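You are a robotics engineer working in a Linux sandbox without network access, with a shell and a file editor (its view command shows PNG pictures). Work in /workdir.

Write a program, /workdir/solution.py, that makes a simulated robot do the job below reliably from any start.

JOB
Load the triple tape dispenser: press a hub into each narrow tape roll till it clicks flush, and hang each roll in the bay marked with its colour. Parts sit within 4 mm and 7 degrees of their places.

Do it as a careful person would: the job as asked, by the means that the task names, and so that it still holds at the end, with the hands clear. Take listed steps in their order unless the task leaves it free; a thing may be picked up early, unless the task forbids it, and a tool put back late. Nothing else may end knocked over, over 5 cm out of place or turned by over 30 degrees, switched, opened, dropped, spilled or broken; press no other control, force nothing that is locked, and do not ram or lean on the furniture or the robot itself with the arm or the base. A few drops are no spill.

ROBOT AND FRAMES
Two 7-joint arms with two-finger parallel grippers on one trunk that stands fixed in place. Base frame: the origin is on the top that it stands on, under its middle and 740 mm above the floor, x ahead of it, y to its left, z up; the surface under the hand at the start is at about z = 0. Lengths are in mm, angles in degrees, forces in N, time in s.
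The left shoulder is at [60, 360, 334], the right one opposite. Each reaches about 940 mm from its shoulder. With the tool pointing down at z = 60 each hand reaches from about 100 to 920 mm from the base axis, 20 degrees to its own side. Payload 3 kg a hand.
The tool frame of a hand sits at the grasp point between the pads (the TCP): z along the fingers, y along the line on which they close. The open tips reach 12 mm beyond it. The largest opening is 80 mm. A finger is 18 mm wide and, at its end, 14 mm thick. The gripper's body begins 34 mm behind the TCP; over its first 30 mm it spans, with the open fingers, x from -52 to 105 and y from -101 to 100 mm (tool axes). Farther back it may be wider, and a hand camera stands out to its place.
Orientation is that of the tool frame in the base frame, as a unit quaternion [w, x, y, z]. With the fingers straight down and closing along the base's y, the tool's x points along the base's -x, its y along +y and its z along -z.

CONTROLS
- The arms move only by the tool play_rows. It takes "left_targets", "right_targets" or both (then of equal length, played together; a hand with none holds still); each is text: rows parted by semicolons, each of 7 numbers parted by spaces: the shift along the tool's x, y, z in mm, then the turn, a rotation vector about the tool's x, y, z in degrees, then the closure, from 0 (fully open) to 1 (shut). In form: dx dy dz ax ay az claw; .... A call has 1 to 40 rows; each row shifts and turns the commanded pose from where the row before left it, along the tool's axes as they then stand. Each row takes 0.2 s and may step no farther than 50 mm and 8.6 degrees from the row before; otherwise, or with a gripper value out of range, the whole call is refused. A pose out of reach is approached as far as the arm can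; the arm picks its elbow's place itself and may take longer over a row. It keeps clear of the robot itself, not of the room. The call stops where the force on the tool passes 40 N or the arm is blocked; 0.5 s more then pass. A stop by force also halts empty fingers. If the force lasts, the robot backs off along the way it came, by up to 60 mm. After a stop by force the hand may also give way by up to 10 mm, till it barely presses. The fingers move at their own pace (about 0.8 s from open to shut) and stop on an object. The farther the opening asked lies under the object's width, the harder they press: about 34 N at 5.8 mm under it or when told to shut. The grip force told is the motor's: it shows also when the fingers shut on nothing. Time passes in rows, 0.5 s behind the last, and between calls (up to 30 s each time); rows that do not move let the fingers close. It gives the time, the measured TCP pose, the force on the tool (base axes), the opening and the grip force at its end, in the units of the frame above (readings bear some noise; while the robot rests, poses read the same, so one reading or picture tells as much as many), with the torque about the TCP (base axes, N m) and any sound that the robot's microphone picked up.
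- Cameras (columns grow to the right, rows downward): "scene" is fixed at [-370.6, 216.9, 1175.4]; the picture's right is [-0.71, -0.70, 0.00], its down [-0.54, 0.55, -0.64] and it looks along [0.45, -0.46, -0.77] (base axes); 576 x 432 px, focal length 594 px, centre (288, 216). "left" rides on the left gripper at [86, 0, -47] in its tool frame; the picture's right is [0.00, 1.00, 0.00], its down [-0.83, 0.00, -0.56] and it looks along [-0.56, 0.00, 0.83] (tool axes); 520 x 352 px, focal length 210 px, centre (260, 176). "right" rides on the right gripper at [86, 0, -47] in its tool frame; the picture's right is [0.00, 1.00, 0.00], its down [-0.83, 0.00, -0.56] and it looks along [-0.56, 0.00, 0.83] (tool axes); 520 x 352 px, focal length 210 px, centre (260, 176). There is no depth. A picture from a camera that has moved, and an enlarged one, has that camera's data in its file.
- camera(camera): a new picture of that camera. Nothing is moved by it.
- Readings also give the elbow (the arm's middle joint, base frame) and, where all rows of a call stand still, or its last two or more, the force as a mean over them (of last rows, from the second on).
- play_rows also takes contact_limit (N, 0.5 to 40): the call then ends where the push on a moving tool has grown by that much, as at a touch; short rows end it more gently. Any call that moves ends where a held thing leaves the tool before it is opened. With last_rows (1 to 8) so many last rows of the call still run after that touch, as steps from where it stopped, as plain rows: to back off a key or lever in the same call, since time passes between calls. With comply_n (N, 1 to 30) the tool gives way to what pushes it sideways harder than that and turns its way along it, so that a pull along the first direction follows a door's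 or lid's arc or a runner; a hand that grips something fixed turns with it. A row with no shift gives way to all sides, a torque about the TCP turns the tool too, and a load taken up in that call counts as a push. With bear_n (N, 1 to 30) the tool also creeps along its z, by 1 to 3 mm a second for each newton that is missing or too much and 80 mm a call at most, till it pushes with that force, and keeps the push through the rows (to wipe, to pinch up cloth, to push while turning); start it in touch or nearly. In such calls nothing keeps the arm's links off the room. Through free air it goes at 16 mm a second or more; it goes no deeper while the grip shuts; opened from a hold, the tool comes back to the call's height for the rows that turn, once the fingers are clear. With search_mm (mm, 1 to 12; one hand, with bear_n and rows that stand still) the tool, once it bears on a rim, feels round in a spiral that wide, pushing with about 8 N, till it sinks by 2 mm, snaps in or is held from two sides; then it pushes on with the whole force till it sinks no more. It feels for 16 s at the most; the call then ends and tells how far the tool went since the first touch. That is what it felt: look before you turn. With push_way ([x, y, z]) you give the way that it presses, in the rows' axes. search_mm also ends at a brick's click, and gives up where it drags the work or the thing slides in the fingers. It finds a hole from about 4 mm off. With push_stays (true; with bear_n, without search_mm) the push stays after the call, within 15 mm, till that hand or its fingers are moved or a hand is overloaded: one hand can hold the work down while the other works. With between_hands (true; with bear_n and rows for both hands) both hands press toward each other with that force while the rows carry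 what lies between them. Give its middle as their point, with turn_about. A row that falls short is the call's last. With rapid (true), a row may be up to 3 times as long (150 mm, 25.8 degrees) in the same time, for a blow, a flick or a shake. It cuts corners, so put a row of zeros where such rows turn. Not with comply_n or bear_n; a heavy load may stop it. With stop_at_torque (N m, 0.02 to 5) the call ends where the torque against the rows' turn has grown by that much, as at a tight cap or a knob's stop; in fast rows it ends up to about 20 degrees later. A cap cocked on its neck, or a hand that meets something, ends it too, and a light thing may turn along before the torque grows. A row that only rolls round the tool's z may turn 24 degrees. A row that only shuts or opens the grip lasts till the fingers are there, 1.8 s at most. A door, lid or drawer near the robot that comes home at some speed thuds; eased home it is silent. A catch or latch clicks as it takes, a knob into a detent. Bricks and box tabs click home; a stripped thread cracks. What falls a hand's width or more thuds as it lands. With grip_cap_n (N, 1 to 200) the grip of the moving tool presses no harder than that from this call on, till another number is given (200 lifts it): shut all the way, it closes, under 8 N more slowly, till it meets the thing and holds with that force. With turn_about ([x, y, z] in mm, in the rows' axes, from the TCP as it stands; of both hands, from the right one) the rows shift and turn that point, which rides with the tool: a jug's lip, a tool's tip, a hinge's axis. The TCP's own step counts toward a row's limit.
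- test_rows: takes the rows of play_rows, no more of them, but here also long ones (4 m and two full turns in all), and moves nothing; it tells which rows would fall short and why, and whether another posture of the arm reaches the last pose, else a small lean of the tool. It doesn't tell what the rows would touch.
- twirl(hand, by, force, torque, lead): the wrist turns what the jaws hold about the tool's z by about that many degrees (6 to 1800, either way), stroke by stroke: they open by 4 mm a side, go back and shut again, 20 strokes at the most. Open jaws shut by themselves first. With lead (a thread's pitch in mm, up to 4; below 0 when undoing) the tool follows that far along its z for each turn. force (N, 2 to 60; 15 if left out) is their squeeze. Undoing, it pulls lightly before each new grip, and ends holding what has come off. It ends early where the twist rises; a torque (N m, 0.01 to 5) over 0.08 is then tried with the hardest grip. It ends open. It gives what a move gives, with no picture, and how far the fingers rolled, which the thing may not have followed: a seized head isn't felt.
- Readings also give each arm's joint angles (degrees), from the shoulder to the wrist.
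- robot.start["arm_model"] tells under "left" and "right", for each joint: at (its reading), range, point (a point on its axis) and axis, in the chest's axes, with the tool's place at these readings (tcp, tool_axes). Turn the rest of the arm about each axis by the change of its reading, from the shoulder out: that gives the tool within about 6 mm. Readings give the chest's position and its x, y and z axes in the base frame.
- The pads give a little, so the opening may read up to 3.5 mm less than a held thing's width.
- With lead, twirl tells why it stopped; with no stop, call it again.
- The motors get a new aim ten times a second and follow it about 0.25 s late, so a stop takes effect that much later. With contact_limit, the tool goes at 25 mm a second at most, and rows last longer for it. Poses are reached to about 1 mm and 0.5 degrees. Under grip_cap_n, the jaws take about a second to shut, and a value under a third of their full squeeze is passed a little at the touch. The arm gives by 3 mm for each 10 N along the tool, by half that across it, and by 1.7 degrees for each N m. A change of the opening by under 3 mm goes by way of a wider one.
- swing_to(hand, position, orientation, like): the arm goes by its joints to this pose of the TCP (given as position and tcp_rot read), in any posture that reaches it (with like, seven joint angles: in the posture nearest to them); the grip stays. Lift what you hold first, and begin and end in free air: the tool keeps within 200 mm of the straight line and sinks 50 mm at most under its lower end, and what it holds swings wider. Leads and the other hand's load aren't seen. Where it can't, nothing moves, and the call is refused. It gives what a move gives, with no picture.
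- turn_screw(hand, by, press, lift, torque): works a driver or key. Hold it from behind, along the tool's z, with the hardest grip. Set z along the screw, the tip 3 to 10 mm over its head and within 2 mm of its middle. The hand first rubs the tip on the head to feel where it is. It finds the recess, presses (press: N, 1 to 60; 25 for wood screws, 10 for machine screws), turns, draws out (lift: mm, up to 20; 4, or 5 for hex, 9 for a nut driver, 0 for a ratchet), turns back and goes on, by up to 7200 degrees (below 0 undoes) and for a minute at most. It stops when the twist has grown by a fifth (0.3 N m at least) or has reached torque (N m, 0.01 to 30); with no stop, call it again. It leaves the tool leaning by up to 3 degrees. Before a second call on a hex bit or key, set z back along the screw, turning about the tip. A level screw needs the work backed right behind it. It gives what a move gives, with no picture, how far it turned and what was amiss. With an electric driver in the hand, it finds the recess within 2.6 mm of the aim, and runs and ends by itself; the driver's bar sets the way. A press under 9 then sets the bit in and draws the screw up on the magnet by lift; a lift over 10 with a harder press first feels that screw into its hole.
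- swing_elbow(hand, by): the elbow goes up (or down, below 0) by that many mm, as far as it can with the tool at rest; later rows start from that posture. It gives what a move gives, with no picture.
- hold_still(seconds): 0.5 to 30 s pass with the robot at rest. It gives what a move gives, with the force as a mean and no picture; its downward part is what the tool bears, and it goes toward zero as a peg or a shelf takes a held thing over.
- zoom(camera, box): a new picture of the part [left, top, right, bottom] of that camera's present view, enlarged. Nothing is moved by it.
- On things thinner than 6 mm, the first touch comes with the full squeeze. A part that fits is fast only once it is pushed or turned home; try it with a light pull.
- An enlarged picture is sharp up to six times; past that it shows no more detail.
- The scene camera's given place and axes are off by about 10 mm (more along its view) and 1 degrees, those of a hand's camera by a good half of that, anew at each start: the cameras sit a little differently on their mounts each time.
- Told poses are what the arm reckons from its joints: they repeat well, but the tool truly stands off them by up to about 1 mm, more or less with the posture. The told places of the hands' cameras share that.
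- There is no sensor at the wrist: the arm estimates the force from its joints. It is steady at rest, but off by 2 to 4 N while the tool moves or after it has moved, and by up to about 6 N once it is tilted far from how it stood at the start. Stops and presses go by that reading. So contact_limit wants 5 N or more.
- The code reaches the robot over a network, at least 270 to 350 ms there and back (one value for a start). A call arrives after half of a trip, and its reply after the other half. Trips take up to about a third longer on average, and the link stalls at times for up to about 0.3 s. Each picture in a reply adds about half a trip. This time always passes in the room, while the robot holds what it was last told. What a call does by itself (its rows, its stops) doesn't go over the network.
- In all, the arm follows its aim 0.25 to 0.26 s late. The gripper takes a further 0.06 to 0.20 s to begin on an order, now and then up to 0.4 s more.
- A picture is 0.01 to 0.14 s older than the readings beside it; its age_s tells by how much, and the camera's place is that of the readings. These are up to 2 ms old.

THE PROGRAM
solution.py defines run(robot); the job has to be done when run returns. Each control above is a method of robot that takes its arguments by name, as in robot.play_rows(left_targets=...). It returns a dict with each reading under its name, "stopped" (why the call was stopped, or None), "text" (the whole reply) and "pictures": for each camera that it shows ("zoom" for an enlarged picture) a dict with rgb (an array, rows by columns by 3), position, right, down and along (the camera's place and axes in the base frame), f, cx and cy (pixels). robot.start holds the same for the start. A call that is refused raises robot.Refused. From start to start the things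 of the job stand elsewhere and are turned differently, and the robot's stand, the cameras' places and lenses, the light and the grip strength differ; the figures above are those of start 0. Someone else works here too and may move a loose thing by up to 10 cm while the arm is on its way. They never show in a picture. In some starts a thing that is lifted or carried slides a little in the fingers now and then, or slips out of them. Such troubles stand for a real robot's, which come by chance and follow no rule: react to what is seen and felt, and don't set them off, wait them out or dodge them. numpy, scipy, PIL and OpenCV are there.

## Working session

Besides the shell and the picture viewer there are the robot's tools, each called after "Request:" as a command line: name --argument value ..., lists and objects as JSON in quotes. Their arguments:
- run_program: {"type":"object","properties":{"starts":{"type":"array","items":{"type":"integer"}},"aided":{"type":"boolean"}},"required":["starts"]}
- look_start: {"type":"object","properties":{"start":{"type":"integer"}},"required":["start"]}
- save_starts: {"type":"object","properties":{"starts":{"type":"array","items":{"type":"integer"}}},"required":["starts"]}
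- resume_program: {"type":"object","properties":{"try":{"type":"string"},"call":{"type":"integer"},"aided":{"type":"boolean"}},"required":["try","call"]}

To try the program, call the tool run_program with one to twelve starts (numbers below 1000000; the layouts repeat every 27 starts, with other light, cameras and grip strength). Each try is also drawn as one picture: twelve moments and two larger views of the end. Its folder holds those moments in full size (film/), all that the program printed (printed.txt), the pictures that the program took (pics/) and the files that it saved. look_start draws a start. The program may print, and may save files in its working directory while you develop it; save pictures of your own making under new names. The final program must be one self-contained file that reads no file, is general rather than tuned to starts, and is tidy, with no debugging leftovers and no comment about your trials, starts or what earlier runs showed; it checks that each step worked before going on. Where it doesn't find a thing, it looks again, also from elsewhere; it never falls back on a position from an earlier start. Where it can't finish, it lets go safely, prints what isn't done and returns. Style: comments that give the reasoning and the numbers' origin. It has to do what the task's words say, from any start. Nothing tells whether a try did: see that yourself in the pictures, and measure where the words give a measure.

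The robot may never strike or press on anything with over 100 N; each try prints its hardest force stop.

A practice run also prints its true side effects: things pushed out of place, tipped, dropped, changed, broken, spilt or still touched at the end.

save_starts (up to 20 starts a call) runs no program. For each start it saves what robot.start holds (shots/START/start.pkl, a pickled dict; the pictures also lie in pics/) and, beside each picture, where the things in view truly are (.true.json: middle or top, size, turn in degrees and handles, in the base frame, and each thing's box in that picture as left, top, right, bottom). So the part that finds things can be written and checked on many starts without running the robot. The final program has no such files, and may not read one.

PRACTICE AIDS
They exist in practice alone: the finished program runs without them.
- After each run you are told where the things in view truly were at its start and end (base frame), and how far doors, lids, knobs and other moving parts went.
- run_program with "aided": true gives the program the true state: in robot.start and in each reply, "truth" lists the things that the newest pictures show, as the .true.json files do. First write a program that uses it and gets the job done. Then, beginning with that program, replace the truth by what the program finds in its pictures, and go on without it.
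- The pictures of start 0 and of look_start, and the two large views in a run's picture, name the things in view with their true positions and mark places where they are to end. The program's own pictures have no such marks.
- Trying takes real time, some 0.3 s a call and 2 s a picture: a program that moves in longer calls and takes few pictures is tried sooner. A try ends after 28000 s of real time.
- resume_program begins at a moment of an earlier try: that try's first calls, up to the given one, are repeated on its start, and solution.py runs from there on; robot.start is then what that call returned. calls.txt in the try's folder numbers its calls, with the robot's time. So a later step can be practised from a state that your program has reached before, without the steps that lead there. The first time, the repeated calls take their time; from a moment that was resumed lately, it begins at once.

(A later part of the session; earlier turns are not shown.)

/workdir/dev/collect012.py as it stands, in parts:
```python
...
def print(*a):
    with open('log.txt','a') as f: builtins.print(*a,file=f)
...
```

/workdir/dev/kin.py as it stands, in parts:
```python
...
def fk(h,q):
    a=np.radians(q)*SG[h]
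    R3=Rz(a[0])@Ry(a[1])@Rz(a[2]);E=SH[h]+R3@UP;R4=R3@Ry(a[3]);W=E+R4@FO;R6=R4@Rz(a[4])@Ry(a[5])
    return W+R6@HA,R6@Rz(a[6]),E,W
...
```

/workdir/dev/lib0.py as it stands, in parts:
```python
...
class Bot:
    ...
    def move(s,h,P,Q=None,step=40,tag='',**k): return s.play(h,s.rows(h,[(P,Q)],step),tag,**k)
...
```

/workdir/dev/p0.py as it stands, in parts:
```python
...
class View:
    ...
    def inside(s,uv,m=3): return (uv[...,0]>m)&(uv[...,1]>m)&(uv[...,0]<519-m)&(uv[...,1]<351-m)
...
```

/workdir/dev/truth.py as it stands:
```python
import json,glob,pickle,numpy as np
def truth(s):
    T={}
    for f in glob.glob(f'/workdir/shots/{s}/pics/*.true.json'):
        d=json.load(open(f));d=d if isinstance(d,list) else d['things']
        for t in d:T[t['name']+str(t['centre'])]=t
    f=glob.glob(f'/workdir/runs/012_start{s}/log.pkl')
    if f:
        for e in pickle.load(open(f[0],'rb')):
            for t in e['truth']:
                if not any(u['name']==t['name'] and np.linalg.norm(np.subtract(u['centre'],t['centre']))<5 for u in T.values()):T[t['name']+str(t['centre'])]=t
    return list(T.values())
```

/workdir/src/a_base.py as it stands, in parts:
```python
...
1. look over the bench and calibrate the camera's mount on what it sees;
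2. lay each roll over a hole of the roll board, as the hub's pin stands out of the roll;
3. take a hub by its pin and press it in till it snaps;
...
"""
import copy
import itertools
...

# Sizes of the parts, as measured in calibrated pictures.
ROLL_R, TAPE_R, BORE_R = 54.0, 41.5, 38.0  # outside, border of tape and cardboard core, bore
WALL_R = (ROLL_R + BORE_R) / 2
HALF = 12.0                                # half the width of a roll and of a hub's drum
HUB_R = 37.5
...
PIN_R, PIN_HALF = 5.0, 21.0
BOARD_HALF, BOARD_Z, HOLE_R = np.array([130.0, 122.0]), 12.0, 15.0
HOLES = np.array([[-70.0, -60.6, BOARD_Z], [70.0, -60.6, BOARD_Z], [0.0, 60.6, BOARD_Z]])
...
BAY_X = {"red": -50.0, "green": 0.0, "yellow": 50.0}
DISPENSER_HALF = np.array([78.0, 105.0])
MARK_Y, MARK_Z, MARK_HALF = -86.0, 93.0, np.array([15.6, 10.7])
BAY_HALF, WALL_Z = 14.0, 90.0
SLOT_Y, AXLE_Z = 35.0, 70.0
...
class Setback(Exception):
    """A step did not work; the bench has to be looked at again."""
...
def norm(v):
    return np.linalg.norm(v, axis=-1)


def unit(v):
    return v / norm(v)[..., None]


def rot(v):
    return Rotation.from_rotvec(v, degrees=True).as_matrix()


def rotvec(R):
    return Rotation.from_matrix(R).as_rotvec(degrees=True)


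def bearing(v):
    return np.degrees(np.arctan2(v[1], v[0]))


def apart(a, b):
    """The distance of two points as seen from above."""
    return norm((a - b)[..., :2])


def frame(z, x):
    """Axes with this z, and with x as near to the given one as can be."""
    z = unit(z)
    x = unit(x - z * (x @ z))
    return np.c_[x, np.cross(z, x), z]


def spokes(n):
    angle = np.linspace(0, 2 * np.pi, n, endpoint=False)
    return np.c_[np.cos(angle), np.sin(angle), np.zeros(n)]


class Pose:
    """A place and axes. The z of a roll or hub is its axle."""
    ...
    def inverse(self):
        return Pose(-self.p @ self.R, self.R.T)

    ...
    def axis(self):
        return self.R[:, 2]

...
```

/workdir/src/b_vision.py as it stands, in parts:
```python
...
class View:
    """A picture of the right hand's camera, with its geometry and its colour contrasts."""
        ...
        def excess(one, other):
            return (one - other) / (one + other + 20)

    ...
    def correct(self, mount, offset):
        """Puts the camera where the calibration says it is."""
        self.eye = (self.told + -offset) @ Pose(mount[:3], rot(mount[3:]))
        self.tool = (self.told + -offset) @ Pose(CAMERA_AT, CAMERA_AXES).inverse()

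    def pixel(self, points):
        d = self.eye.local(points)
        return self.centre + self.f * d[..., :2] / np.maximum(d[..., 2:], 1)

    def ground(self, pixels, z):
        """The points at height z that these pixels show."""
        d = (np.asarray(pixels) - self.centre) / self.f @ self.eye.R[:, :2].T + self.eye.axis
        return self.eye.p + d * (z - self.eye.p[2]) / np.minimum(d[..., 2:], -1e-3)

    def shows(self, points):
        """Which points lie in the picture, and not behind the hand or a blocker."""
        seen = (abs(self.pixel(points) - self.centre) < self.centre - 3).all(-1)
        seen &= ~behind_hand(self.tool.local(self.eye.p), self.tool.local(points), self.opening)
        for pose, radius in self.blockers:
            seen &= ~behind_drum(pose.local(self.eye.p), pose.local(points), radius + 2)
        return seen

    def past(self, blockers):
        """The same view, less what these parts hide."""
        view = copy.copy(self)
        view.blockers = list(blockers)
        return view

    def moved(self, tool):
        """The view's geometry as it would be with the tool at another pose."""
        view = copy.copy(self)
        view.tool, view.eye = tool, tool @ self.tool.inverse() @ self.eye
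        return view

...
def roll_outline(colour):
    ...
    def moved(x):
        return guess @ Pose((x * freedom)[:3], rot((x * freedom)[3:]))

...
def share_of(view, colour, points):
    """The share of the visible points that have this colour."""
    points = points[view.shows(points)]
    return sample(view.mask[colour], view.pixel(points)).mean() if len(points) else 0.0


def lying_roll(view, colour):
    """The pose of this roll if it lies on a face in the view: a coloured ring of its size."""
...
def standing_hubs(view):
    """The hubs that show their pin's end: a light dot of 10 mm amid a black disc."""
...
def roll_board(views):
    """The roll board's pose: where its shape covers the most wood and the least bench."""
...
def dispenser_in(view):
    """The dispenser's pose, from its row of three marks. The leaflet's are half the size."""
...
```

```bash
cd /workdir && cat > src/c_motion.py <<'E'

# ------------------------------------------------------------------------------------ motion

SHOULDER = np.array([60.0, -360.0, 334.0])  # the right one
DOWN = np.diag([1.0, -1.0, -1.0])           # fingers down, camera side toward x


def down(yaw, pitch=0.0):
    """Tool axes with the camera side toward yaw. A positive pitch raises that side."""
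    return rot(yaw * Z) @ DOWN @ rot(pitch * Y)


def posture(tool):
    """The right arm's joint angles for a pose with the elbow straight up, or None.

    The link offsets are those of the arm's model: upper arm (82.5, 316), forearm (-82.5, 384),
    hand (-88, 207). Each angle of the last joint fixes the wrist's place and so the arm; the
    right one has joint 6 square to the forearm. All ranges are cut by a few degrees.
    """
    q7 = np.radians(np.arange(-198.0, 108.0))
    cos, sin = np.cos(q7)[:, None], np.sin(q7)[:, None]
    x6, y6 = cos * tool.R[:, 0] - sin * tool.R[:, 1], sin * tool.R[:, 0] + cos * tool.R[:, 1]
    wrist = tool.p + 88 * x6 - 207 * tool.axis - SHOULDER
    upper, fore = np.hypot(82.5, 316), np.hypot(82.5, 384)
    bend = np.clip((norm(wrist) ** 2 - upper ** 2 - fore ** 2) / (2 * upper * fore), -1, 1)
    q4 = np.arccos(bend) + np.arctan2(82.5, 316) + np.arctan2(82.5, 384)
    q1 = np.arctan2(wrist[:, 1], wrist[:, 0])
    q2 = np.arctan2(norm(wrist[:, :2]), wrist[:, 2]) - np.arctan2(
        82.5 - 82.5 * np.cos(q4) + 384 * np.sin(q4), 316 + 82.5 * np.sin(q4) + 384 * np.cos(q4))
    x4, y4, z4 = Rotation.from_euler("ZY", np.c_[q1, q2 + q4]).as_matrix().transpose(2, 0, 1)
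    q5 = np.arctan2(-(x4 * y6).sum(1), (y4 * y6).sum(1))
    q6 = np.arctan2(-(z4 * x6).sum(1), z4 @ tool.axis)
    joints = np.degrees(np.c_[q1, q2, 0 * q1, q4, q5, q6, q7])
    skew = abs((z4 * y6).sum(1))
    skew += ((joints < [-140, -90, -1, 40, -75, -25, -200])
             | (joints > [140, 90, 1, 171, 75, 170, 110])).any(1)
    return joints[skew.argmin()] if skew.min() < 0.015 else None


def to_polar(tool):
    """A pose as the arm sees it: 1 / reach, azimuth, height, wrist turn and two tilts."""
    lean = np.cross(tool.axis, -Z)
    upright = rot(unit(lean + 1e-9) * np.degrees(np.arcsin(min(1, norm(lean))))) @ tool.R
    azimuth = bearing(tool.p - SHOULDER)
    turn = (azimuth + 180 - bearing(upright[:, 0]) + 225) % 360 - 225  # joint 7's range
    return np.r_[1 / apart(tool.p, SHOULDER), azimuth, tool.p[2], turn,
                 rotvec(upright.T @ tool.R)[:2]]


def from_polar(polar):
    nearness, azimuth, z, turn, tilt_x, tilt_y = polar
    x, y, _ = SHOULDER + rot(azimuth * Z)[:, 0] / nearness
    return Pose([x, y, z], down(azimuth + 180 - turn) @ rot([tilt_x, tilt_y, 0]))


def grid(xs, ys, zs):
    return np.array(list(itertools.product(xs, ys, zs)), float)


# Points on the hand's hull in the tool frame: the gripper's body, the box on its back, the
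# camera with its stalk, and the wrist.
HAND = np.r_[grid([-25, 0, 25], np.linspace(-100, 100, 9), [-34, -70, -105]),
             grid([-52], [-13, 13], [-40, -82]),
             grid([88], [-16, 16], [-34, -80]), grid([65, 105], [-16, 16], [-57]),
             *(55 * spokes(8) - z * Z for z in (130, 190, 250))]


def finger_points(opening):
    """Points on both fingers. They are 14 thick at the pads and flare out behind them."""
    finger = np.concatenate([grid([-9, 0, 9], [0, thick], [z])
                             for z, thick in ((12, 14), (0, 15), (-12, 21), (-24, 28))])
    finger[:, 1] += opening / 2
    return np.r_[finger, finger * [1, -1, 1]]


def drum_points(radius):
    return np.r_[radius * spokes(16) + HALF * Z, radius * spokes(16) - HALF * Z]


def outside(excess):
    """The distance to a box from how far a point lies beyond its faces; below 0 inside."""
    return norm(np.maximum(excess, 0)) + np.minimum(excess.max(-1), 0)


def to_cylinder(points, pose, radius, half):
    local = pose.local(points)
    return outside(np.c_[norm(local[:, :2]) - radius, abs(local[:, 2]) - half]).min()


class Arm:
    """One arm with its gripper, and its latest readings."""

    def __init__(self, robot, side):
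        self.robot, self.side = robot, side
        self.note(robot.start)
        self.closure = float(np.clip(1 - self.opening / 80, 0, 1))

    def note(self, reply):
        w, x, y, z = reply[f"{self.side}_tcp_rot"]
        self.pose = Pose(reply[f"{self.side}_position"],
                         Rotation.from_quat([x, y, z, w]).as_matrix())
        self.opening = reply[f"{self.side}_opening"]
        self.joints = np.array(reply[f"{self.side}_joint angles"])
        self.stopped = reply.get("stopped")
        self.snapped = "snap" in reply.get("text", "").partition("heard")[2]

    def play(self, rows, **options):
        for first in range(0, len(rows), 40):
            text = ";".join(" ".join(f"{v:.3f}" for v in (*row, self.closure))
                            for row in rows[first:first + 40])
            self.note(self.robot.play_rows(**{f"{self.side}_targets": text}, **options))
            if self.stopped:
                break

    def rows(self, poses, step):
        rows, now = [], self.pose
        for pose in poses:
            turn = rotvec(now.R.T @ pose.R)
            n = int(max(norm(pose.p - now.p) / step, norm(turn) / 8)) + 1
            rows += [(*(pose.p - now.p) / n @ now.R @ rot(turn * i / n), *turn / n)
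                     for i in range(n)]
            now = pose
        return rows

    def go(self, *poses, step=40):
        """Moves through free air, where any stop is a setback."""
        self.play(self.rows(poses, step))
        if self.stopped or norm(self.pose.p - poses[-1].p) > 12:
            raise Setback(f"the {self.side} hand did not get there ({self.stopped})")

    def feel(self, *poses, step=5):
        """Moves slowly till it touches something; tells how far from the goal it ended."""
        # The force reading wanders by up to 4 N in motion, so 8 N is a sure touch.
        self.play(self.rows(poses, step), contact_limit=8)
        return norm(self.pose.p - poses[-1].p)

    def jaws(self, opening):
        if abs(1 - opening / 80 - self.closure) > 0.01:
            self.closure = 1 - opening / 80
            self.play([np.zeros(6)])

    def holds(self, width):
        """Whether the shut fingers are on something this wide; the pads give up to 3.5 mm."""
        return self.closure == 1 and width - 3.5 < self.opening < width + 3

    def swing(self, pose, like):
        x, y, z, w = Rotation.from_matrix(pose.R).as_quat().tolist()
        self.note(self.robot.swing_to(hand=self.side, position=pose.p.tolist(),
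                                      orientation=[w, x, y, z], like=list(map(float, like))))
        if self.stopped:
            raise Setback(f"the {self.side} arm was stopped ({self.stopped})")


# A grip is the pose of the held part in the tool frame.

def pin_grip(pitch):
    """Across the pin, with the fingertips 2 mm over the hub's web."""
    return Pose((17.5 + abs(pitch) / 15) * Z, down(0, pitch)).inverse()


def wall_grip(pitch, side):
    """On a roll's wall, with the fingertips 4 mm over its lower face."""
    return Pose([0, side * WALL_R, 4 + abs(pitch) / 10], down(0, pitch)).inverse()


EDGE_GRIP = Pose(WALL_R * Z, frame(Y, X))  # on both faces, with the fingers toward the axle
PITCHES = (0, 10, 20, 30, -10, -20)        # leaning is what reaches parts beside an arm's foot
# Openings on the way in: 9 to 13 mm of play a side, as far as the hub's rim and the bore allow.
PIN_OPEN, WALL_OPEN, EDGE_OPEN = 28.0, 36.0, 50.0

E
cat > src/d_job.py <<'E'

# --------------------------------------------------------------------------------- the bench

class Part:
    """A roll (with its colour) or a hub, where it was last seen."""

    def __init__(self, pose, colour=None):
        self.pose, self.colour = pose, colour
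        self.name = f"the {colour} roll" if colour else "a hub"
        self.radius = ROLL_R if colour else HUB_R
        self.outline = roll_outline(colour) if colour else hub_outline


class Bench:
    """What is known of the bench, and where the right hand has room on it."""

    def __init__(self):
        self.dispenser = self.board = None
        self.rolls, self.hubs = {}, []  # the hubs are those that are not yet fast in a roll
        self.pressed = set()            # the colours that have their hub

    def parts(self, but=()):
        return [part for part in (*self.rolls.values(), *self.hubs) if part not in but]

    def blockers(self, but=()):
        return [(part.pose, part.radius) for part in self.parts(but)]

    def bay(self, colour):
        return self.dispenser @ Pose([BAY_X[colour], SLOT_Y, AXLE_Z], frame(X, Y))

    def hangs(self, roll):
        bay = self.bay(roll.colour)
        return (roll.colour in self.pressed and norm(roll.pose.p - bay.p) < 4
                and abs(roll.pose.axis @ bay.axis) > np.cos(np.radians(7)))

    def seated(self, roll):
        """Whether it lies flat with its middle over a hole; the pin has 10 mm of play there."""
        off = roll.pose.p - HALF * Z - self.board(HOLES)
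        return roll.pose.tilt < 3 and norm(off).min() < 6

    def gap(self, points, but=()):
        """The least distance from the points to anything known."""
        # The feet of both arms, as wide as the robot keeps clear of them, and its pole.
        gaps = [to_cylinder(points, Pose([x, y, 0]), radius, 340)
                for x, y, radius in ((60, 360, 102), (60, -360, 102), (0, 0, 65))]
        gaps += [to_cylinder(points, part.pose, part.radius, HALF) for part in self.parts(but)]
        gaps += [to_cylinder(points, part.pose, PIN_R, PIN_HALF) for part in self.parts(but)]
        if self.dispenser:
            gaps.append(outside(abs(self.dispenser.local(points))
                                - [*DISPENSER_HALF, WALL_Z]).min())
        return min(gaps)

    def overhang(self, points):
        """How far the points reach, on average, to where the leaflets or a wall may stand.

        The leaflets stand at the back, from x = 440 on; they are 265 high and lean back by
        half that. They begin 320 right of the dispenser at most, the side wall 580.
        """
        x, y, z = points.T
        y = y - self.dispenser.p[1] if self.dispenser else 0 * y
        leaflet = np.minimum.reduce([x - 440 - 0.45 * z, 285 - z, y + 330])
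        return np.maximum(np.maximum(leaflet, -560 - y), 0).mean()

    def room(self, tool, opening, part=None):
        """The hand's least distance to anything; the fingers may touch the given part."""
        hull = tool(HAND)
        return min(self.gap(hull, [part]), hull[:, 2].min() - BOARD_Z,
                   self.gap(tool(finger_points(opening)), [part]))

    def best_hold(self, place, grip, opening, part):
        """The best tool pose that has the part at this place in this grip, and its cost.

        Rolls and hubs are round, so the hand is free to turn about their axle.
        """
        best = (np.inf, None)
        for turn in range(0, 360, 10):
            tool = place @ Pose(R=rot(turn * Z)) @ grip.inverse()
            joints = posture(tool) if tool.axis[2] < -0.7 else None
            if joints is None:
                continue
            cost = (0.4 * tool.tilt + 0.03 * abs(joints[6]) + 0.5 * max(0, joints[3] - 162)
                    + 5 * self.overhang(tool(HAND)))
            if cost > best[0] or posture(above(tool)) is None:
                continue
            room = min(self.room(pose, opening, part) for pose in (tool, above(tool)))
            cost += 0.12 * max(0, 18 - room) ** 2
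            if room > 3 and cost < best[0]:
                best = (cost, tool)
        return best

    def within_reach(self, tool):
        """The pose, moved out from the arm's foot as far as the arm needs to take it."""
        outward = unit((tool.p - SHOULDER) * [1, 1, 0])
        for extra in range(0, 260, 10):
            pose = tool + extra * outward
            if posture(pose) is not None and apart(pose(HAND), SHOULDER).min() > 104:
                return pose
        return tool

    def way(self, start, goal, opening, part, grip):
        """The lowest clear way round the arm's foot; a part that slips has not far to fall."""
        def room(tool):
            load = (tool @ grip)(drum_points(part.radius)) if part else tool.p[None]
            over = self.overhang(np.r_[tool(HAND), load])
            return min(self.room(tool, opening, part), self.gap(load, [part]), 25) - 10 * over

        def raised(tool, height):
            return self.within_reach(tool + max(0, height - tool.p[2]) * Z)

        needed = min(room(start), room(goal), 22) - 2
        for height in (0, 110, 160, 200, 260, 330):
            corners = [start, raised(start, height), raised(goal, height), goal]
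            poses = []
            for one, other in zip(corners, corners[1:]):
                a, b = to_polar(one), to_polar(other)
                n = int(np.ceil(max(norm(other.p - one.p) / 32, abs(b - a)[3:].max() / 7) - 0.01))
                poses += [self.within_reach(from_polar(a + (b - a) * (i + 1) / n))
                          for i in range(n)]
            if all(room(pose) > needed for pose in poses):
                break
        return [*poses[:-1], goal]


def above(tool, back=15.0):
    """Where a hold is approached from: 35 up, which frees pin and bore, then back along the
    fingers, which stays in reach beside the arm's foot."""
    return tool + (35 * Z - back * tool.axis)


def face_up(pose):
    return pose if pose.axis[2] > 0 else pose @ Pose(R=DOWN)


def calibrate(views):
    """Finds how the camera sits on its mount, from marks and pins seen from several sides."""
    # The camera's told place has a small steady offset from the told TCP, which moves go by.
    offset = np.mean([view.offset for view in views], axis=0)
    sights = []  # view, pixel, height, and how sure that is: a hub may stand on bench or board
    for view in views:
        view.correct(np.zeros(6), offset)
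        dispenser = dispenser_in(view)
        if dispenser:
            marks = dispenser([[x, MARK_Y, MARK_Z] for x in BAY_X.values()])
            sights += [(view, pixel, MARK_Z, 0.3) for pixel in view.pixel(marks)]
        for hub in standing_hubs(view):
            hub, support = fit([view], hub, pin_outline, FLAT, (2, 1.5))
            if support > 0.8:
                sights.append((view, view.pixel(hub(PIN_HALF * Z)), 2 * PIN_HALF + 1.5, 3.0))

    def misses(x):
        for view in views:
            view.correct(x[:6], offset)
        errors = [x[:3] / 5, x[3:6] / 0.6]  # a mount is off by about 5 mm and 0.6 degrees
        for point, group in zip(x[6:].reshape(-1, 3), groups):
            errors.append([(point[2] - group[0][2]) / group[0][3]])
            errors += [(view.pixel(point) - pixel) / 0.25 for view, pixel, _, _ in group]
        return np.concatenate(errors)

    def spot(sight):
        return sight[0].ground(sight[1], sight[2])

    mount = np.zeros(6)
    for tolerance, loss in ((24, "soft_l1"), (8, "cauchy")):
        groups = [group for group in clusters(sights, spot, tolerance) if len(group) > 1]
        if sum(map(len, groups)) < 9:
            raise Setback("too few marks and pins were seen to calibrate the camera")
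        x = least_squares(misses, np.r_[mount, *(spot(group[0]) for group in groups)],
                          loss=loss, f_scale=2).x
        mount = x[:6]
        misses(x)
    return mount, offset


def clusters(items, place, tolerance):
    groups = []
    for item in items:
        for group in groups:
            if apart(np.mean([place(member) for member in group], axis=0), place(item)) < tolerance:
                group.append(item)
                break
        else:
            groups.append([item])
    return groups


def settle(views, part, guess):
    """A lying part's pose from several views, level at its resting height if that fits."""
    pose, support = fit(views, guess, part.outline, FREE)
    # A roll rests on the bench or a board; a hub on its pin, or on its drum over a hole.
    heights = np.array([HALF if part.colour else PIN_HALF, BOARD_Z + HALF])
    height = heights[abs(heights - pose.p[2]).argmin()]
    if abs(pose.p[2] - height) < 4 and pose.tilt < 4:
        return fit(views, Pose([*pose.p[:2], height]), part.outline, FLAT, (3, 2, 1.5))
    return pose, support


# ----------------------------------------------------------------------------------- the job

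# The left arm waits high over its own side. It comes down by way of LEFT_VIA to LEFT_READY,
# where its hand points to the right with the fingers one over the other. With each pose go the
# joint angles that keep its elbow up.
LEFT_PARK = Pose([328, 172, 895], down(145, 185)), [35, -45, 0, 100, 0, 60, 0]
LEFT_VIA = Pose([350, 250, 550], down(180)), [21, -42, 0, 124, 0, 97, 21]
LEFT_READY = Pose([350, 30, 320], frame(-Y, -X)), [19, -18, 10, 162, 114, 77, -56]


class Job:
    def __init__(self, robot):
        self.robot = robot
        self.right, self.left = Arm(robot, "right"), Arm(robot, "left")
        self.bench = Bench()
        self.calibration = None
        self.view = None
        self.held = self.grip = None

    # Moving and looking

    def travel(self, goal):
        arm = self.right
        arm.go(*self.bench.way(arm.pose, goal, arm.opening, self.held, self.grip))
        # The elbow drifts sideways on long ways, which costs reach; set it up again.
        joints = posture(goal)
        if joints is not None and goal.p[2] > 140 and abs(joints - arm.joints).max() > 25:
            with contextlib.suppress(self.robot.Refused):
                arm.swing(goal, joints)

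    def look(self):
        picture = self.robot.camera(camera="right")["pictures"]["right"]
        self.view = View(picture, self.right.pose, self.right.opening)
        if self.calibration:
            self.view.correct(*self.calibration)
        return self.view

    def look_over(self, x, y, z=320.0, turn=0.0, pitch=30.0):
        """A picture from above (x, y). At a pitch of 30 the camera looks straight down."""
        tool = Pose([x, y, z], down(bearing([x, y] - SHOULDER[:2]) + 180 - turn, pitch))
        self.travel(self.bench.within_reach(tool))
        return self.look()

    def look_at(self, points, near):
        """A picture that shows the points, from a pose as close to the given one as will do."""
        def cost(tool):
            view = self.view.moved(tool)
            view.opening = self.right.opening
            if self.held:
                view = view.past([(tool @ self.grip, self.held.radius)])
            slant = 1 - unit(view.eye.p - points)[:, 2].min()
            room = self.bench.room(tool, view.opening, self.held)
            return (600 * (1 - view.shows(points).mean()) + 1000 * max(0, slant - 0.25)
                    + 0.3 * norm(tool.p - near.p) + 100 * self.bench.overhang(tool(HAND))
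                    + 30 * max(0, 15 - room) + 1000 * (posture(tool) is None))

        shifts = [0 * Z, *50 * spokes(8), *100 * spokes(8), *150 * spokes(8)]
        self.travel(min((self.bench.within_reach(near + shift) for shift in shifts), key=cost))
        return self.look()

    def begin(self):
        """Clears the bench of the left arm, and calibrates the right hand's camera."""
        for arm in (self.left, self.right):  # first up, clear of the leaflets
            arm.go(arm.pose + max(0, 340 - arm.pose.p[2]) * Z)
        self.left.go(LEFT_VIA[0])
        self.left.swing(*LEFT_PARK)
        views = [self.look_over(330, -40), self.look_over(430, -310)]
        landmarks = [hub.p for view in views for hub in standing_hubs(view)]
        landmarks += [pose(MARK_Y * Y) for pose in map(dispenser_in, views) if pose]
        if not landmarks:
            raise Setback("neither a hub nor the dispenser is in sight")
        # Turn the wrist over the landmark where the arm is most at ease.
        x, y, _ = min(landmarks, key=lambda p: abs(apart(p, SHOULDER) - 420) + abs(p[0] - 280))
        views += [self.look_over(x, y, 200, turn, 0) for turn in (80, -5, -90, -175)]
        self.calibration = calibrate(views)
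        return views[:2]

    def survey(self, views=()):
        """Finds all the things anew, from more and more places till none is missing."""
        bench, views = self.bench, list(views)
        self.right.jaws(80)
        found = [pose for pose in map(dispenser_in, views) if pose]
        bench.dispenser = found[0] if found else bench.dispenser
        middle = bench.dispenser.p[1] if bench.dispenser else -200
        spots = [(330, -270), (340, 60), (300, 260), (190, -240), (170, 200), (410, -400), (380, -90)]
        seen = {}
        for count, (x, y) in enumerate(spots):
            views.append(self.look_over(x, middle + y))
            for view in views:
                if view not in seen:
                    seen[view] = ([Part(lying_roll(view, colour), colour) for colour in BAY_X]
                                  + [Part(pose) for pose in standing_hubs(view)])
            if count and not (missing := self.gather(seen)):
                return
        raise Setback(f"not found: {', '.join(missing)}")

    def gather(self, seen):
        """Merges the sightings of the views into the bench; tells what is missing."""
        bench, views = self.bench, list(seen)
        missing = []
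        found = [(view, pose) for view in views if (pose := dispenser_in(view))]
        if found:
            self.place_dispenser(*found[-1])
        else:
            missing.append("the dispenser")
        sights = [(view, part) for view in reversed(views) for part in seen[view] if part.pose]
        bench.rolls, bench.hubs = {}, []
        for colour in (*BAY_X, None):
            if colour in bench.pressed and found and (pose := self.hanging(colour, views)):
                bench.rolls[colour] = Part(pose, colour)
                continue
            groups = clusters([s for s in sights if s[1].colour == colour],
                              lambda sight: sight[1].pose.p, 15)
            for group in sorted(groups, key=len, reverse=True):
                part = group[0][1]
                part.pose, support = settle([view for view, _ in group], part, part.pose)
                if len(group) < 2 or support < 0.55:
                    continue
                if colour:
                    bench.rolls.setdefault(colour, part)
                elif all(apart(part.pose.p, roll.pose.p) > 20 for roll in bench.rolls.values()
                         if roll.colour in bench.pressed):
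                    bench.hubs.append(part)
        missing += [f"the {colour} roll" for colour in BAY_X if colour not in bench.rolls]
        if len(bench.hubs) + len(bench.pressed) < 3:
            missing.append("a hub")
        board = roll_board([view.past(bench.blockers()) for view in views])
        bench.board = board or bench.board
        return missing if board else [*missing, "the roll board"]

    def place_dispenser(self, view, pose):
        guess = pose + (view.ground(view.pixel(pose([0, MARK_Y, MARK_Z])), MARK_Z)
                        - pose([0, MARK_Y, MARK_Z]))
        self.bench.dispenser = fit([view], guess, marks_outline, FLAT_TURN, (3, 1.5))[0]

    def hanging(self, colour, views):
        """The pose of this roll if it stands in one of the bays."""
        for bay in map(self.bench.bay, BAY_X):
            def outline(eye):  # only what stands out over the walls
                return [(contrast, *(a[bay(edge[0])[:, 2] > WALL_Z + 4] for a in edge))
                        for contrast, *edge in roll_outline(colour)(eye)]
            pose, support = fit(views, bay, outline, np.array([20, 20, 5, 1, 1, 0]), (4, 2.5, 1.5))
            rim = pose(drum_points(ROLL_R) * [1, 1, 0.7])
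            top = rim[rim[:, 2] > WALL_Z + 10]
            if support > 0.6 and max(share_of(view, colour, top) for view in views) > 0.5:
                return pose
        return None

    def find(self, part, near):
        """Looks at a lying part from close by and updates its pose. Gives the view."""
        view = self.look_at(part.pose(drum_points(part.radius + 8)), near)
        if self.held:
            view = view.past([(view.tool @ self.grip, self.held.radius)])
        if part.colour:
            guesses = [lying_roll(view, part.colour)]
        else:
            others = self.bench.parts(but=[part])
            guesses = [pose for pose in standing_hubs(view)
                       if all(apart(pose.p, other.pose.p) > 20 for other in others)]
        for guess in [part.pose, *filter(None, guesses)]:
            pose, support = settle([view], part, guess)
            if support > 0.65:
                part.pose = pose
                return view
        raise Setback(f"{part.name} is no longer where it was")

    # Taking and putting down

    def hold_for(self, place, grip, opening, part):
        tool = self.bench.best_hold(place, grip, opening, part)[1]
        if tool is None:
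            raise Setback(f"there is no room for the hand with {part.name}")
        return tool

    def take(self, part, grip, opening, width):
        arm = self.right
        arm.jaws(opening)
        tool = self.hold_for(part.pose, grip, opening, part)
        views = [self.find(part, above(tool, 100))]
        tool = self.hold_for(part.pose, grip, opening, part)
        self.travel(above(tool))
        # A second, slanted view gives height and tilt, and shows that the part is still there.
        views.append(self.look())
        part.pose, _ = settle(views, part, part.pose)
        if fit(views[1:], part.pose, part.outline, FLAT / 50, (2, 1.5))[1] < 0.45:
            raise Setback(f"{part.name} has moved")
        tool = Pose(part.pose.p, frame(part.pose.axis, (tool @ grip).R[:, 0])) @ grip.inverse()
        arm.go(tool + 30 * part.pose.axis)
        if arm.feel(tool) > 4:
            raise Setback(f"the fingers met something on the way to {part.name}")
        arm.jaws(0)
        if not arm.holds(width):
            arm.jaws(opening)
            raise Setback(f"the fingers missed {part.name}")
        self.held, self.grip = part, arm.pose.inverse() @ tool @ grip
        arm.go(tool + 30 * Z, above(tool), step=15)

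    def check_grip(self, view):
        """Measures how the held part sits now; it can slide and pivot between the pads."""
        part = self.held
        guess = view.tool @ self.grip
        pose, support = fit([view], guess, part.outline, np.array([10, 2, 5, 1, 10, 0]),
                            (12, 8, 5, 3, 2))
        if support < 0.4:
            raise Setback(f"{part.name} does not sit in the hand as it should")
        self.grip = view.tool.inverse() @ pose

    def release(self, opening):
        arm = self.right
        arm.jaws(opening)
        self.held.pose = arm.pose @ self.grip
        self.held = self.grip = None
        arm.go(arm.pose + 30 * Z, above(arm.pose), step=20)

    def put(self, place, opening):
        tool = self.hold_for(place, self.grip, opening, self.held)
        self.travel(above(tool))
        self.right.go(tool + 30 * Z)
        self.right.feel(tool + 0.5 * Z)
        self.release(opening)

    def carry(self, roll, spot):
        """Moves a roll to lie at the spot: by its pin if it has one, else by its wall."""
        place = Pose(spot + HALF * Z)
        if roll.colour in self.bench.pressed:
            grips, opening, width = map(pin_grip, PITCHES), PIN_OPEN, 2 * PIN_R
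        else:
            grips = itertools.starmap(wall_grip, itertools.product(PITCHES[:4], (1, -1)))
            opening, width = WALL_OPEN, ROLL_R - BORE_R
        grip = min(grips, key=lambda grip: sum(
            self.bench.best_hold(pose, grip, opening, roll)[0] for pose in (roll.pose, place)))
        self.take(roll, grip, opening, width)
        self.put(place, opening)

    # Pressing

    def press(self, hub, roll, grip):
        arm, bench = self.right, self.bench
        self.check_seat(roll, self.hold_for(roll.pose, grip, PIN_OPEN, roll))
        self.take(hub, grip, PIN_OPEN, 2 * PIN_R)
        for _ in range(3):
            tool = self.hold_for(roll.pose, self.grip, PIN_OPEN, roll)
            self.check_seat(roll, tool)
            self.check_grip(self.view)
            tool = self.hold_for(roll.pose, self.grip, PIN_OPEN, roll)
            self.travel(above(tool))
            view = self.look()
            arm.go(tool + 30 * Z)
            arm.feel(tool, step=3)
            if (arm.pose.p - tool.p)[2] < 12:  # it has entered; on the rim it stops 24 short
                break
            arm.go(above(tool), step=15)
        else:
            raise Setback(f"the hub does not enter {roll.name}")
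        snapped = arm.snapped
        # The catch takes at under 10 N; 20 N leaves the drum on the board, flush with the roll.
        arm.play([np.zeros(6)] * 8, bear_n=20, push_way=(-Z @ arm.pose.R).tolist())
        snapped |= arm.snapped
        proud = (arm.pose.p - tool.p)[2]
        arm.play([np.r_[5 * Z @ arm.pose.R, 0, 0, 0]])  # the arm gave 6 mm under that push
        self.release(PIN_OPEN)
        if not snapped and proud > 1.5:
            raise Setback(f"the hub has not snapped into {roll.name}")
        bench.hubs.remove(hub)
        bench.pressed.add(roll.colour)

    def check_seat(self, roll, tool):
        """Makes sure that the roll lies flat, and that a hole shows through its bore."""
        view = self.find(roll, above(tool, 120))
        hole, support = fit([view], Pose(roll.pose.p - HALF * Z), hole_outline, FLAT, (7, 4, 2))
        if roll.pose.tilt > 3 or support < 0.5 or apart(hole.p, roll.pose.p) > 7:
            raise Setback(f"{roll.name} does not lie over a hole")

    # Hanging

    def stand_up(self, roll):
        """Changes the grip from the pin to the faces, with the left hand turning the roll."""
        right, left = self.right, self.left
        # Beside the dispenser, and so high that the left hand's body passes over hung rolls.
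        y = self.bench.dispenser.p[1]
        middle = np.array([360, min(y - 190 if y > -290 else y + 190, -120), 250])
        level = Pose(middle, frame(Z, -Y))
        self.travel(level @ self.grip.inverse())
        left.jaws(EDGE_OPEN)
        left.swing(*LEFT_VIA)
        left.swing(*LEFT_READY)
        hold = Pose(middle + WALL_R * Y, LEFT_READY[0].R)
        left.go(hold + 60 * Y)
        self.check_grip(self.look())
        right.go(level @ self.grip.inverse())
        left.go(hold + 28 * Y)
        if left.feel(hold) > 4:
            raise Setback("the left hand met the roll too early")
        left.jaws(0)
        if not left.holds(2 * HALF):
            raise Setback(f"the left hand missed {roll.name}")
        self.release(PIN_OPEN)
        over = Pose(middle + 130 * Z, down(-90))
        right.go(over + -60 * Y)
        right.jaws(EDGE_OPEN)
        left.go(Pose(hold.p, frame(-Y, -Z)))
        right.go(over + -30 * Z)
        roll.pose, support = fit([self.look()], Pose(middle, frame(X, Y)), roll.outline,
                                 np.array([20, 20, 5, 2, 2, 0]), (10, 6, 3, 2))
        if support < 0.4 or not left.holds(2 * HALF):
            raise Setback(f"the left hand has lost {roll.name}")
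        tool = Pose(roll.pose.p + WALL_R * Z, over.R)
        right.go(tool + 28 * Z)
        right.feel(tool)
        right.jaws(0)
        if not right.holds(2 * HALF):
            raise Setback(f"the right hand missed {roll.name}")
        self.held, self.grip = roll, EDGE_GRIP
        left.jaws(EDGE_OPEN)
        left.go(left.pose + 60 * Y, Pose(LEFT_READY[0].p, left.pose.R))
        left.swing(*LEFT_VIA)
        left.swing(*LEFT_PARK)

    def hang(self, roll):
        arm, bench = self.right, self.bench

        def hold():
            bay = bench.bay(roll.colour)
            cost, tool = min((bench.best_hold(place, self.grip, 34, roll)
                              for place in (bay, bay @ Pose(R=DOWN))), key=lambda way: way[0])
            if tool is None:
                raise Setback(f"the {roll.colour} bay is out of reach")
            return tool

        marks = bench.dispenser(grid([-76, -25, 25, 76], [MARK_Y - 18, MARK_Y + 18], [MARK_Z]))
        view = self.look_at(marks, above(hold(), 115))
        pose = dispenser_in(view)
        if not pose:
            raise Setback("the dispenser's marks are not in sight")
        self.place_dispenser(view, pose)
        pose, support = fit([view], view.tool @ self.grip, roll.outline,
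                            np.array([10, 10, 0.3, 0.2, 0.2, 0]), (12, 8, 5, 3, 2))
        self.grip = view.tool.inverse() @ pose
        tool = hold()
        self.travel(tool + 130 * Z)
        arm.go(tool + 85 * Z)
        arm.go(tool + 82 * Z)
        arm.feel(tool + -12 * Z, step=3)
        self.look()
        arm.play([np.r_[2 * Z @ arm.pose.R, 0, 0, 0]])
        self.release(34)

    # Choosing the next step

    def pin_costs(self, part, place=None):
        return np.array([self.bench.best_hold(place or part.pose, pin_grip(pitch), PIN_OPEN,
                                              part)[0] for pitch in PITCHES])

    def step(self):
        """Does the next thing that is due; tells whether there was one."""
        bench = self.bench
        bare = [roll for roll in bench.rolls.values() if roll.colour not in bench.pressed]
        holes = bench.board(HOLES)

        def free(hole, roll):
            return bench.gap(hole + HALF * Z + drum_points(ROLL_R), [roll]) > 4 and all(
                apart(part.pose.p, hole) > ROLL_R for part in bench.parts([roll]))

        moves = [(roll, hole) for roll in bare for hole in holes
                 if not bench.seated(roll) and free(hole, roll)
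                 and self.pin_costs(roll, Pose(hole + HALF * Z)).min() < np.inf]
        if moves:
            self.carry(*min(moves, key=lambda move: apart(move[0].pose.p, move[1])))
            return True

        # A hub goes in with the lean that it was taken with, so pair them to suit both ends.
        seated = list(filter(bench.seated, bare))[:len(bench.hubs)]
        if seated:
            costs = {part: np.minimum(self.pin_costs(part), 1000) for part in seated + bench.hubs}
            hubs = min(itertools.permutations(bench.hubs, len(seated)), key=lambda hubs: sum(
                (costs[hub] + costs[roll]).min() for hub, roll in zip(hubs, seated)))
            for hub, roll in zip(hubs, seated):
                cost = costs[hub] + costs[roll]
                if cost.min() < 1000:
                    self.press(hub, roll, pin_grip(PITCHES[cost.argmin()]))
                    return True

        ready = [roll for roll in bench.rolls.values() if roll not in bare and roll.pose.tilt < 45]
        for roll in ready:
            cost = self.pin_costs(roll)[:2]
            if cost.min() < np.inf:
                self.take(roll, pin_grip(PITCHES[cost.argmin()]), PIN_OPEN, 2 * PIN_R)
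                self.stand_up(roll)
                self.hang(roll)
                return True
        for roll in ready:
            hole = max((hole for hole in holes if free(hole, roll)), key=lambda p: apart(p, SHOULDER))
            self.carry(roll, hole)
            return True
        return False


def run(robot):
    job = Job(robot)
    job.survey(job.begin())
    while job.step():
        pass
    job.survey()
E
sed -i 's/^import copy/import contextlib\nimport copy/' src/a_base.py
python - <<'E'
exec(open('/workdir/dev/lib0.py').read());exec(open('/workdir/dev/kin.py').read())
P,R,_,_=fk('left',[35,-45,0,100,0,60,0]);print(P,R.round(3).tolist())
for y in(145,-35,35,-145):
  for p in range(-180,181,5):
    if abs(down(y)@rot([0,p,0])-R).max()<.02:print(y,p)
E
```

```text
[327.8 172.5 895.9] [[-0.346, 0.574, 0.742], [0.242, 0.819, -0.52], [-0.906, 0.0, -0.423]]
145 -65
```

```bash
cd /workdir && sed -i 's/down(145, 185)/down(145, -65)/' src/d_job.py && cat > src/z_debug.py <<'E'


# ---- development logging
import pickle, time, traceback, sys, builtins
np.set_printoptions(precision=1, suppress=True, linewidth=200)
LOGF = globals().get('LOGF', 'log.txt')
def log(*a):
    with open(LOGF, 'a') as f: builtins.print(*a, file=f)
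def print(*a): builtins.print(*a); log('PRINT', *a)
def _fmt(a):
    if isinstance(a, Part): return f'{a.colour or "hub"}{a.pose.p}t{a.pose.tilt:.1f}'
    if isinstance(a, Pose): return f'P{a.p}t{a.tilt:.1f}'
    if isinstance(a, (list, tuple)): return '[' + ','.join(map(_fmt, a)) + ']'
    if isinstance(a, View): return 'V'
    if isinstance(a, dict): return '{}'
    if isinstance(a, float): return f'{a:.2f}'
    return str(a)
class Spy:
    def __init__(s, r):
        s.r = r; s.start = r.start; s.Refused = r.Refused; s.rec = [('start', {}, r.start)]; s.T = {}; s.cpu = time.process_time()
    def __getattr__(s, n):
        def call(**k):
            cpu = time.process_time() - s.cpu
            try: r = getattr(s.r, n)(**k)
            except s.Refused as e:
                s.rec.append((n, k, str(e))); log('REFUSED', n, e); raise
            s.rec.append((n, k, r))
            h = 'left' if 'left_targets' in k or k.get('hand') == 'left' else 'right'
            if h + '_position' in r:
                ex = [l[:150] for l in r['text'].split('\n') if not l.startswith(('time', 'left', 'right', 'chest'))]
                log(f'   {len(s.rec)-1} {sys._getframe(2).f_code.co_name} {n[:4]} {h[0]} t{r["time"]} cpu{cpu:.1f}', r[h + '_position'], 'F', np.round(r[h + '_contact_force']).astype(int).tolist(), 'op', r[h + '_opening'], 'q', np.round(r[h + '_joint angles']).astype(int).tolist(), ex or '')
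            else:
                log(f'   {len(s.rec)-1} {n}')
                for t in r.get('truth') or []:
                    if 'leaflet' in t['name'] or not ('tape' in t['name'] or 'hub' in t['name']): continue
                    key = (t['name'], tuple(t['centre']), t['tilt'])
                    if key not in s.T: s.T[key] = 1; log('      TRUE', t['name'], t['centre'], t['yaw'], t['tilt'])
            s.cpu = time.process_time()
            return r
        return call
def _trace(cls, names):
    for n in names:
        if not hasattr(cls, n): continue
        def wrap(f, n=n):
            def g(self, *a, **k):
                log('>', n, *map(_fmt, a)); r = f(self, *a, **k)
                log('<', n, *[_fmt(x) for x in a if isinstance(x, Part)], '=', _fmt(r), 'grip', _fmt(self.grip))
                if n == 'survey': log('  BENCH', _fmt(self.bench.parts()), _fmt(self.bench.dispenser), _fmt(self.bench.board), self.bench.pressed)
                return r
            return g
        setattr(cls, n, wrap(getattr(cls, n)))
_trace(Job, 'survey gather find take put carry press check_grip stand_up hang place_dispenser recover'.split())
_fit = fit
def fit(views, guess, outline, *a, **k):
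    r = _fit(views, guess, outline, *a, **k); f = sys._getframe(1); c = f.f_code.co_name
    if c == 'settle': c = f.f_back.f_code.co_name
    if hasattr(Job, c) and c not in ('gather',): log('      fit', c, len(views), outline.__name__, _fmt(r))
    return r
_cal = calibrate
def calibrate(v):
    r = _cal(v); log('CAL', np.round(r[0], 2).tolist(), r[1]); return r
_run = run
def run(robot):
    spy = Spy(robot)
    try: _run(spy)
    except Exception: print(traceback.format_exc()[-900:])
    if LOGF == 'log.txt': pickle.dump(spy.rec, open('rec.pkl', 'wb'))
E
cat > build.sh <<'E'
#!/bin/bash
cd /workdir
cat src/a_base.py src/b_vision.py src/c_motion.py src/d_job.py > dev/core.py
if [ "$1" = final ]; then cp dev/core.py solution.py; else cat dev/core.py src/z_debug.py $1 > solution.py; fi
python -c "import solution" && wc -l solution.py
E
chmod +x build.sh; ./build.sh
cat > dev/t_plan.py <<'E'
import sys,time;sys.path.insert(0,'dev')
from truth import *
from core import *
np.set_printoptions(precision=0,suppress=True,linewidth=200)
def mk(s):
    T=truth(s);b=Bench();oth=[]
    for t in T:
        P=Pose(t['centre'],rot(t['yaw']*Z));n=t['name']
        if 'disp' in n:b.dispenser=P+-46*Z
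        elif 'narrow' in n:b.rolls[n.split()[1]]=Part(P,n.split()[1])
        elif n=='tape hub':b.hubs.append(Part(P))
        elif n=='tape roll board':b.board=P+-6*Z
        elif 'loading leaflet' in n:L=P+-133*Z
    return b,L
def real(b,L,tool):
    pts=tool(HAND);l=L.local(pts)
    leaf=np.maximum.reduce([abs(l[:,0])-210,(-96+0.5*l[:,2]-l[:,1])*0.89,l[:,2]-265]).min()
    y=pts[:,1]-b.dispenser.p[1];rol=np.maximum.reduce([349-y,abs(pts[:,0]-275)-110,pts[:,2]-41]).min()
    return round(leaf),round(rol)
if __name__=='__main__':
  for s in range(27):
    b,L=mk(s);o=[];t0=time.time()
    for h in b.hubs:
        r=[b.best_hold(h.pose,pin_grip(p),28,h) for p in PITCHES];c=np.array([x[0] for x in r]);re=[real(b,L,x[1]) for x in r if x[1]]
        if c.min()>12 or np.min(re[:4],initial=99)<15:o.append(f'hub{h.pose.p[:2]}{c}{re}')
    for h in b.rolls.values():
        r=[b.best_hold(h.pose,wall_grip(p,sd),36,h) for p in PITCHES[:4] for sd in(1,-1)];c=np.array([x[0] for x in r]);re=[real(b,L,x[1]) for x in r if x[1]]
        if c.min()>12 or np.min(re,initial=99)<15:o.append(f'roll{h.pose.p[:2]}{c}{np.min(re,initial=99)}')
    if b.board:
      b.rolls={c:Part(Pose(h+12*Z),c) for c,h in zip(BAY_X,b.board(HOLES))}
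      for h in b.rolls.values():
        r=[b.best_hold(h.pose,pin_grip(p),28,h) for p in PITCHES];c=np.array([x[0] for x in r]);re=[real(b,L,x[1]) for x in r if x[1]]
        if c[:2].min()>15 or np.min(re,initial=99)<15:o.append(f'hole{h.pose.p[:2]}{c}{np.min(re,initial=99)}')
    b.hubs=[];b.rolls={c:Part(b.bay(c),c) for c in BAY_X}
    for h in b.rolls.values():
        c,t=min((b.best_hold(p,EDGE_GRIP,34,h) for p in(h.pose,h.pose@Pose(R=DOWN))),key=lambda x:x[0])
        if c>30:o.append(f'bay{h.pose.p[:2]}{c:.0f} {t and round(t.tilt)}')
    print(s,round(time.time()-t0,1),*o,sep='\n   ' if o else ' ')
E
python dev/t_plan.py
```

```text
1309 solution.py
0
   1.7
   hub[ 129. -137.][inf inf inf 13. inf inf][(280, 45)]
   hub[ 253. -214.][inf inf 13. 13. inf 17.][(173, 93), (168, 81), (173, 84)]
   roll[ 132. -533.][inf inf inf inf inf inf 15. 15.]99
   hole[ 222. -560.][inf inf 10. 12. inf 18.]99
1
   1.9
   roll[ 262. -374.][inf inf inf inf inf inf 14. 14.]99
   hole[ 284. -389.][inf inf inf 14. inf inf]99
   hole[ 277. -529.][inf inf  9. 12. inf 14.]99
   bay[ 304. -201.]31 10
2
   2.1
   hole[ 307. -321.][inf inf 11. 12. inf 16.]99
3
   1.9
   hub[151. 250.][inf inf inf inf inf 30.][(219, 61)]
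   roll[ 144. -208.][inf inf inf inf inf inf inf inf]99.0
   hole[ 230. -178.][inf inf 11. 12. inf 16.]99
   hole[ 237. -318.][inf inf inf inf inf inf]99.0
4
   1.1
   hub[197. -66.][ 3.  4.  8. 12.  6. 13.][(200, 34), (196, 30), (193, 22), (189, 11), (196, 39), (178, 25)]
   hub[ 192. -174.][inf inf inf 13. inf inf][(195, 69)]
   roll[ 119. -550.][inf inf inf inf inf inf 14. 14.]99
5
   2.0
   roll[ 250. -377.][inf inf inf inf inf inf 15. 15.]99
   hole[ 248. -288.][inf inf inf 16. inf inf]99
6
   1.8
   hub[251. 328.][ 2.  5.  9. 13.  6. 12.][(141, 34), (158, 30), (152, 22), (155, 11), (136, 30), (117, 23)]
   roll[ 205. -224.][inf inf inf inf inf inf 14. 14.]99
   hole[ 205. -224.][inf inf inf 16. inf inf]99
   hole[ 269. -349.][inf inf inf 15. inf inf]99
7
   1.9
   hub[ 461. -258.][14. 26. 31. 80. 14. 17.][(41, 153), (20, 150), (36, 155), (-10, 137), (52, 150), (63, 147)]
   roll[ 124. -535.][inf inf inf inf inf inf 15. 15.]99
   hole[ 202. -529.][inf inf inf 14. inf inf]99
   bay[ 317. -301.]33 20
   bay[ 317. -351.]33 20
   bay[ 317. -401.]33 20
8
   2.2
   roll[ 239. -316.][inf inf inf inf inf inf 15. 15.]99
   hole[ 311. -283.][inf inf 10. 12. inf 15.]99
9
   1.6
   hub[173. -31.][ 1.  4.  8. 12.  4. 13.][(201, 34), (189, 30), (185, 22), (180, 11), (218, 35), (167, 25)]
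   hole[ 134. -519.][inf inf inf inf inf inf]99.0
   bay[ 345. -279.]30 10
   bay[ 345. -329.]31 10
   bay[ 345. -379.]31 10
10
   1.3
   hub[336.  24.][ 0.  4.  8. 12.  4.  8.][(111, 34), (106, 30), (101, 22), (97, 11), (116, 30), (121, 28)]
   roll[ 187. -517.][inf inf inf inf inf inf 14. 14.]99
   bay[ 331. -261.]31 10
   bay[ 337. -310.]31 10
11
   1.4
   hub[267. -35.][ 0.  4.  8. 12.  4.  9.][(132, 34), (128, 30), (123, 22), (119, 11), (137, 35), (159, 25)]
   roll[ 140. -549.][inf inf inf inf inf inf 14. 13.]99
   bay[ 342. -263.]30 10
   bay[ 343. -313.]31 10
   bay[ 344. -363.]31 10
12
   1.8
   hole[ 282. -293.][inf inf inf 13. inf inf]99
   hole[ 285. -433.][inf inf 12. 13. inf 18.]99
   bay[ 246. -116.]31 10
13
   1.5
   hub[  96. -170.][inf inf inf inf inf inf][]
   roll[ 240. -428.][inf inf inf inf inf inf 15. 15.]99
   hole[ 275. -378.][inf inf inf 15. inf inf]99
   hole[ 255. -517.][inf inf 11. 12. inf 16.]99
   bay[ 322. -239.]31 10
14
   2.0
   roll[ 258. -390.][inf inf inf inf inf inf 14. 14.]99
   roll[ 219. -232.][inf inf inf inf inf inf 15. inf]99
   hole[ 298. -252.][inf inf 10. 12. inf 16.]99
   hole[ 310. -391.][inf inf 11. 12. inf 16.]99
15
   1.8
   hub[213. -99.][inf  6.  8. 12. 10. 13.][(188, 30), (184, 22), (180, 12), (188, 30), (168, 25)]
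   hub[ 214. -207.][inf inf inf 15. inf inf][(179, 81)]
   hole[ 233. -560.][inf inf 10. 12. inf 16.]99
16
   1.7
   hub[239. -72.][ 1.  4.  8. 12.  4. 13.][(130, 34), (125, 30), (120, 22), (116, 11), (122, 39), (101, 19)]
   hole[ 226. -557.][inf inf 10. 12. inf 24.]99
   bay[ 318. -322.]33 20
   bay[ 324. -372.]33 20
   bay[ 330. -421.]32 20
17
   1.7
   hub[341.   6.][ 0.  4.  8. 12.  4.  8.][(101, 34), (96, 30), (91, 22), (87, 11), (106, 35), (111, 34)]
   hub[  71. -174.][inf inf inf inf inf inf][]
   roll[ 136. -540.][inf inf inf inf inf inf 14. 14.]99
   hole[ 226. -460.][inf inf inf inf inf inf]99.0
18
   2.3
   hub[201. 313.][inf inf inf inf 32. 17.][(228, 32), (207, 25)]
   hole[ 273. -188.][inf inf  9. 12. inf 14.]99
   hole[ 261. -327.][inf inf inf 16. inf inf]99
19
   2.1
   roll[ 184. -243.][inf inf inf inf inf inf inf inf]99.0
   hole[ 269. -227.][inf inf 11. 12. inf 24.]99
20
   2.0
   roll[ 247. -367.][inf inf inf inf inf inf 15. 15.]99
   hole[ 254. -275.][inf inf inf 15. inf inf]99
21
   1.8
   hub[ 145. -130.][inf inf 11. 12. inf 17.][(215, 19), (211, 8), (215, 1)]
   hub[ 264. -259.][inf inf inf 14. inf inf][(113, 67)]
   roll[ 114. -565.][inf inf inf inf inf inf 13. 13.]99
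   bay[ 275. -480.]35 20
   bay[ 277. -430.]36 30
   bay[ 279. -380.]37 30
22
   1.6
   hub[ 237. -205.][inf inf inf 13. inf inf][(184, 80)]
   hole[ 167. -583.][inf inf 11. 12. inf 24.]99
   bay[ 330. -323.]32 20
   bay[ 326. -373.]32 20
   bay[ 322. -423.]32 20
23
   1.4
   hub[218. -74.][ 2.  4.  8. 12.  6. 13.][(138, 34), (134, 30), (129, 22), (125, 11), (186, 30), (112, 25)]
   hole[ 188. -514.][inf inf inf 16. inf inf]99
   bay[ 332. -302.]32 20
   bay[ 331. -352.]32 20
   bay[ 330. -402.]32 20
24
   1.6
   hole[ 200. -544.][inf inf inf 13. inf inf]99
   bay[ 333. -278.]32 10
   bay[ 326. -327.]33 20
   bay[ 318. -377.]33 20
25
   2.2
   roll[ 220. -288.][inf inf inf inf inf inf inf inf]99.0
   hole[ 257. -281.][inf inf inf 15. inf inf]99
26
   1.9
   roll[ 219. -303.][inf inf inf inf inf inf inf inf]99.0
   hole[ 258. -312.][inf inf inf 16. inf inf]99
```

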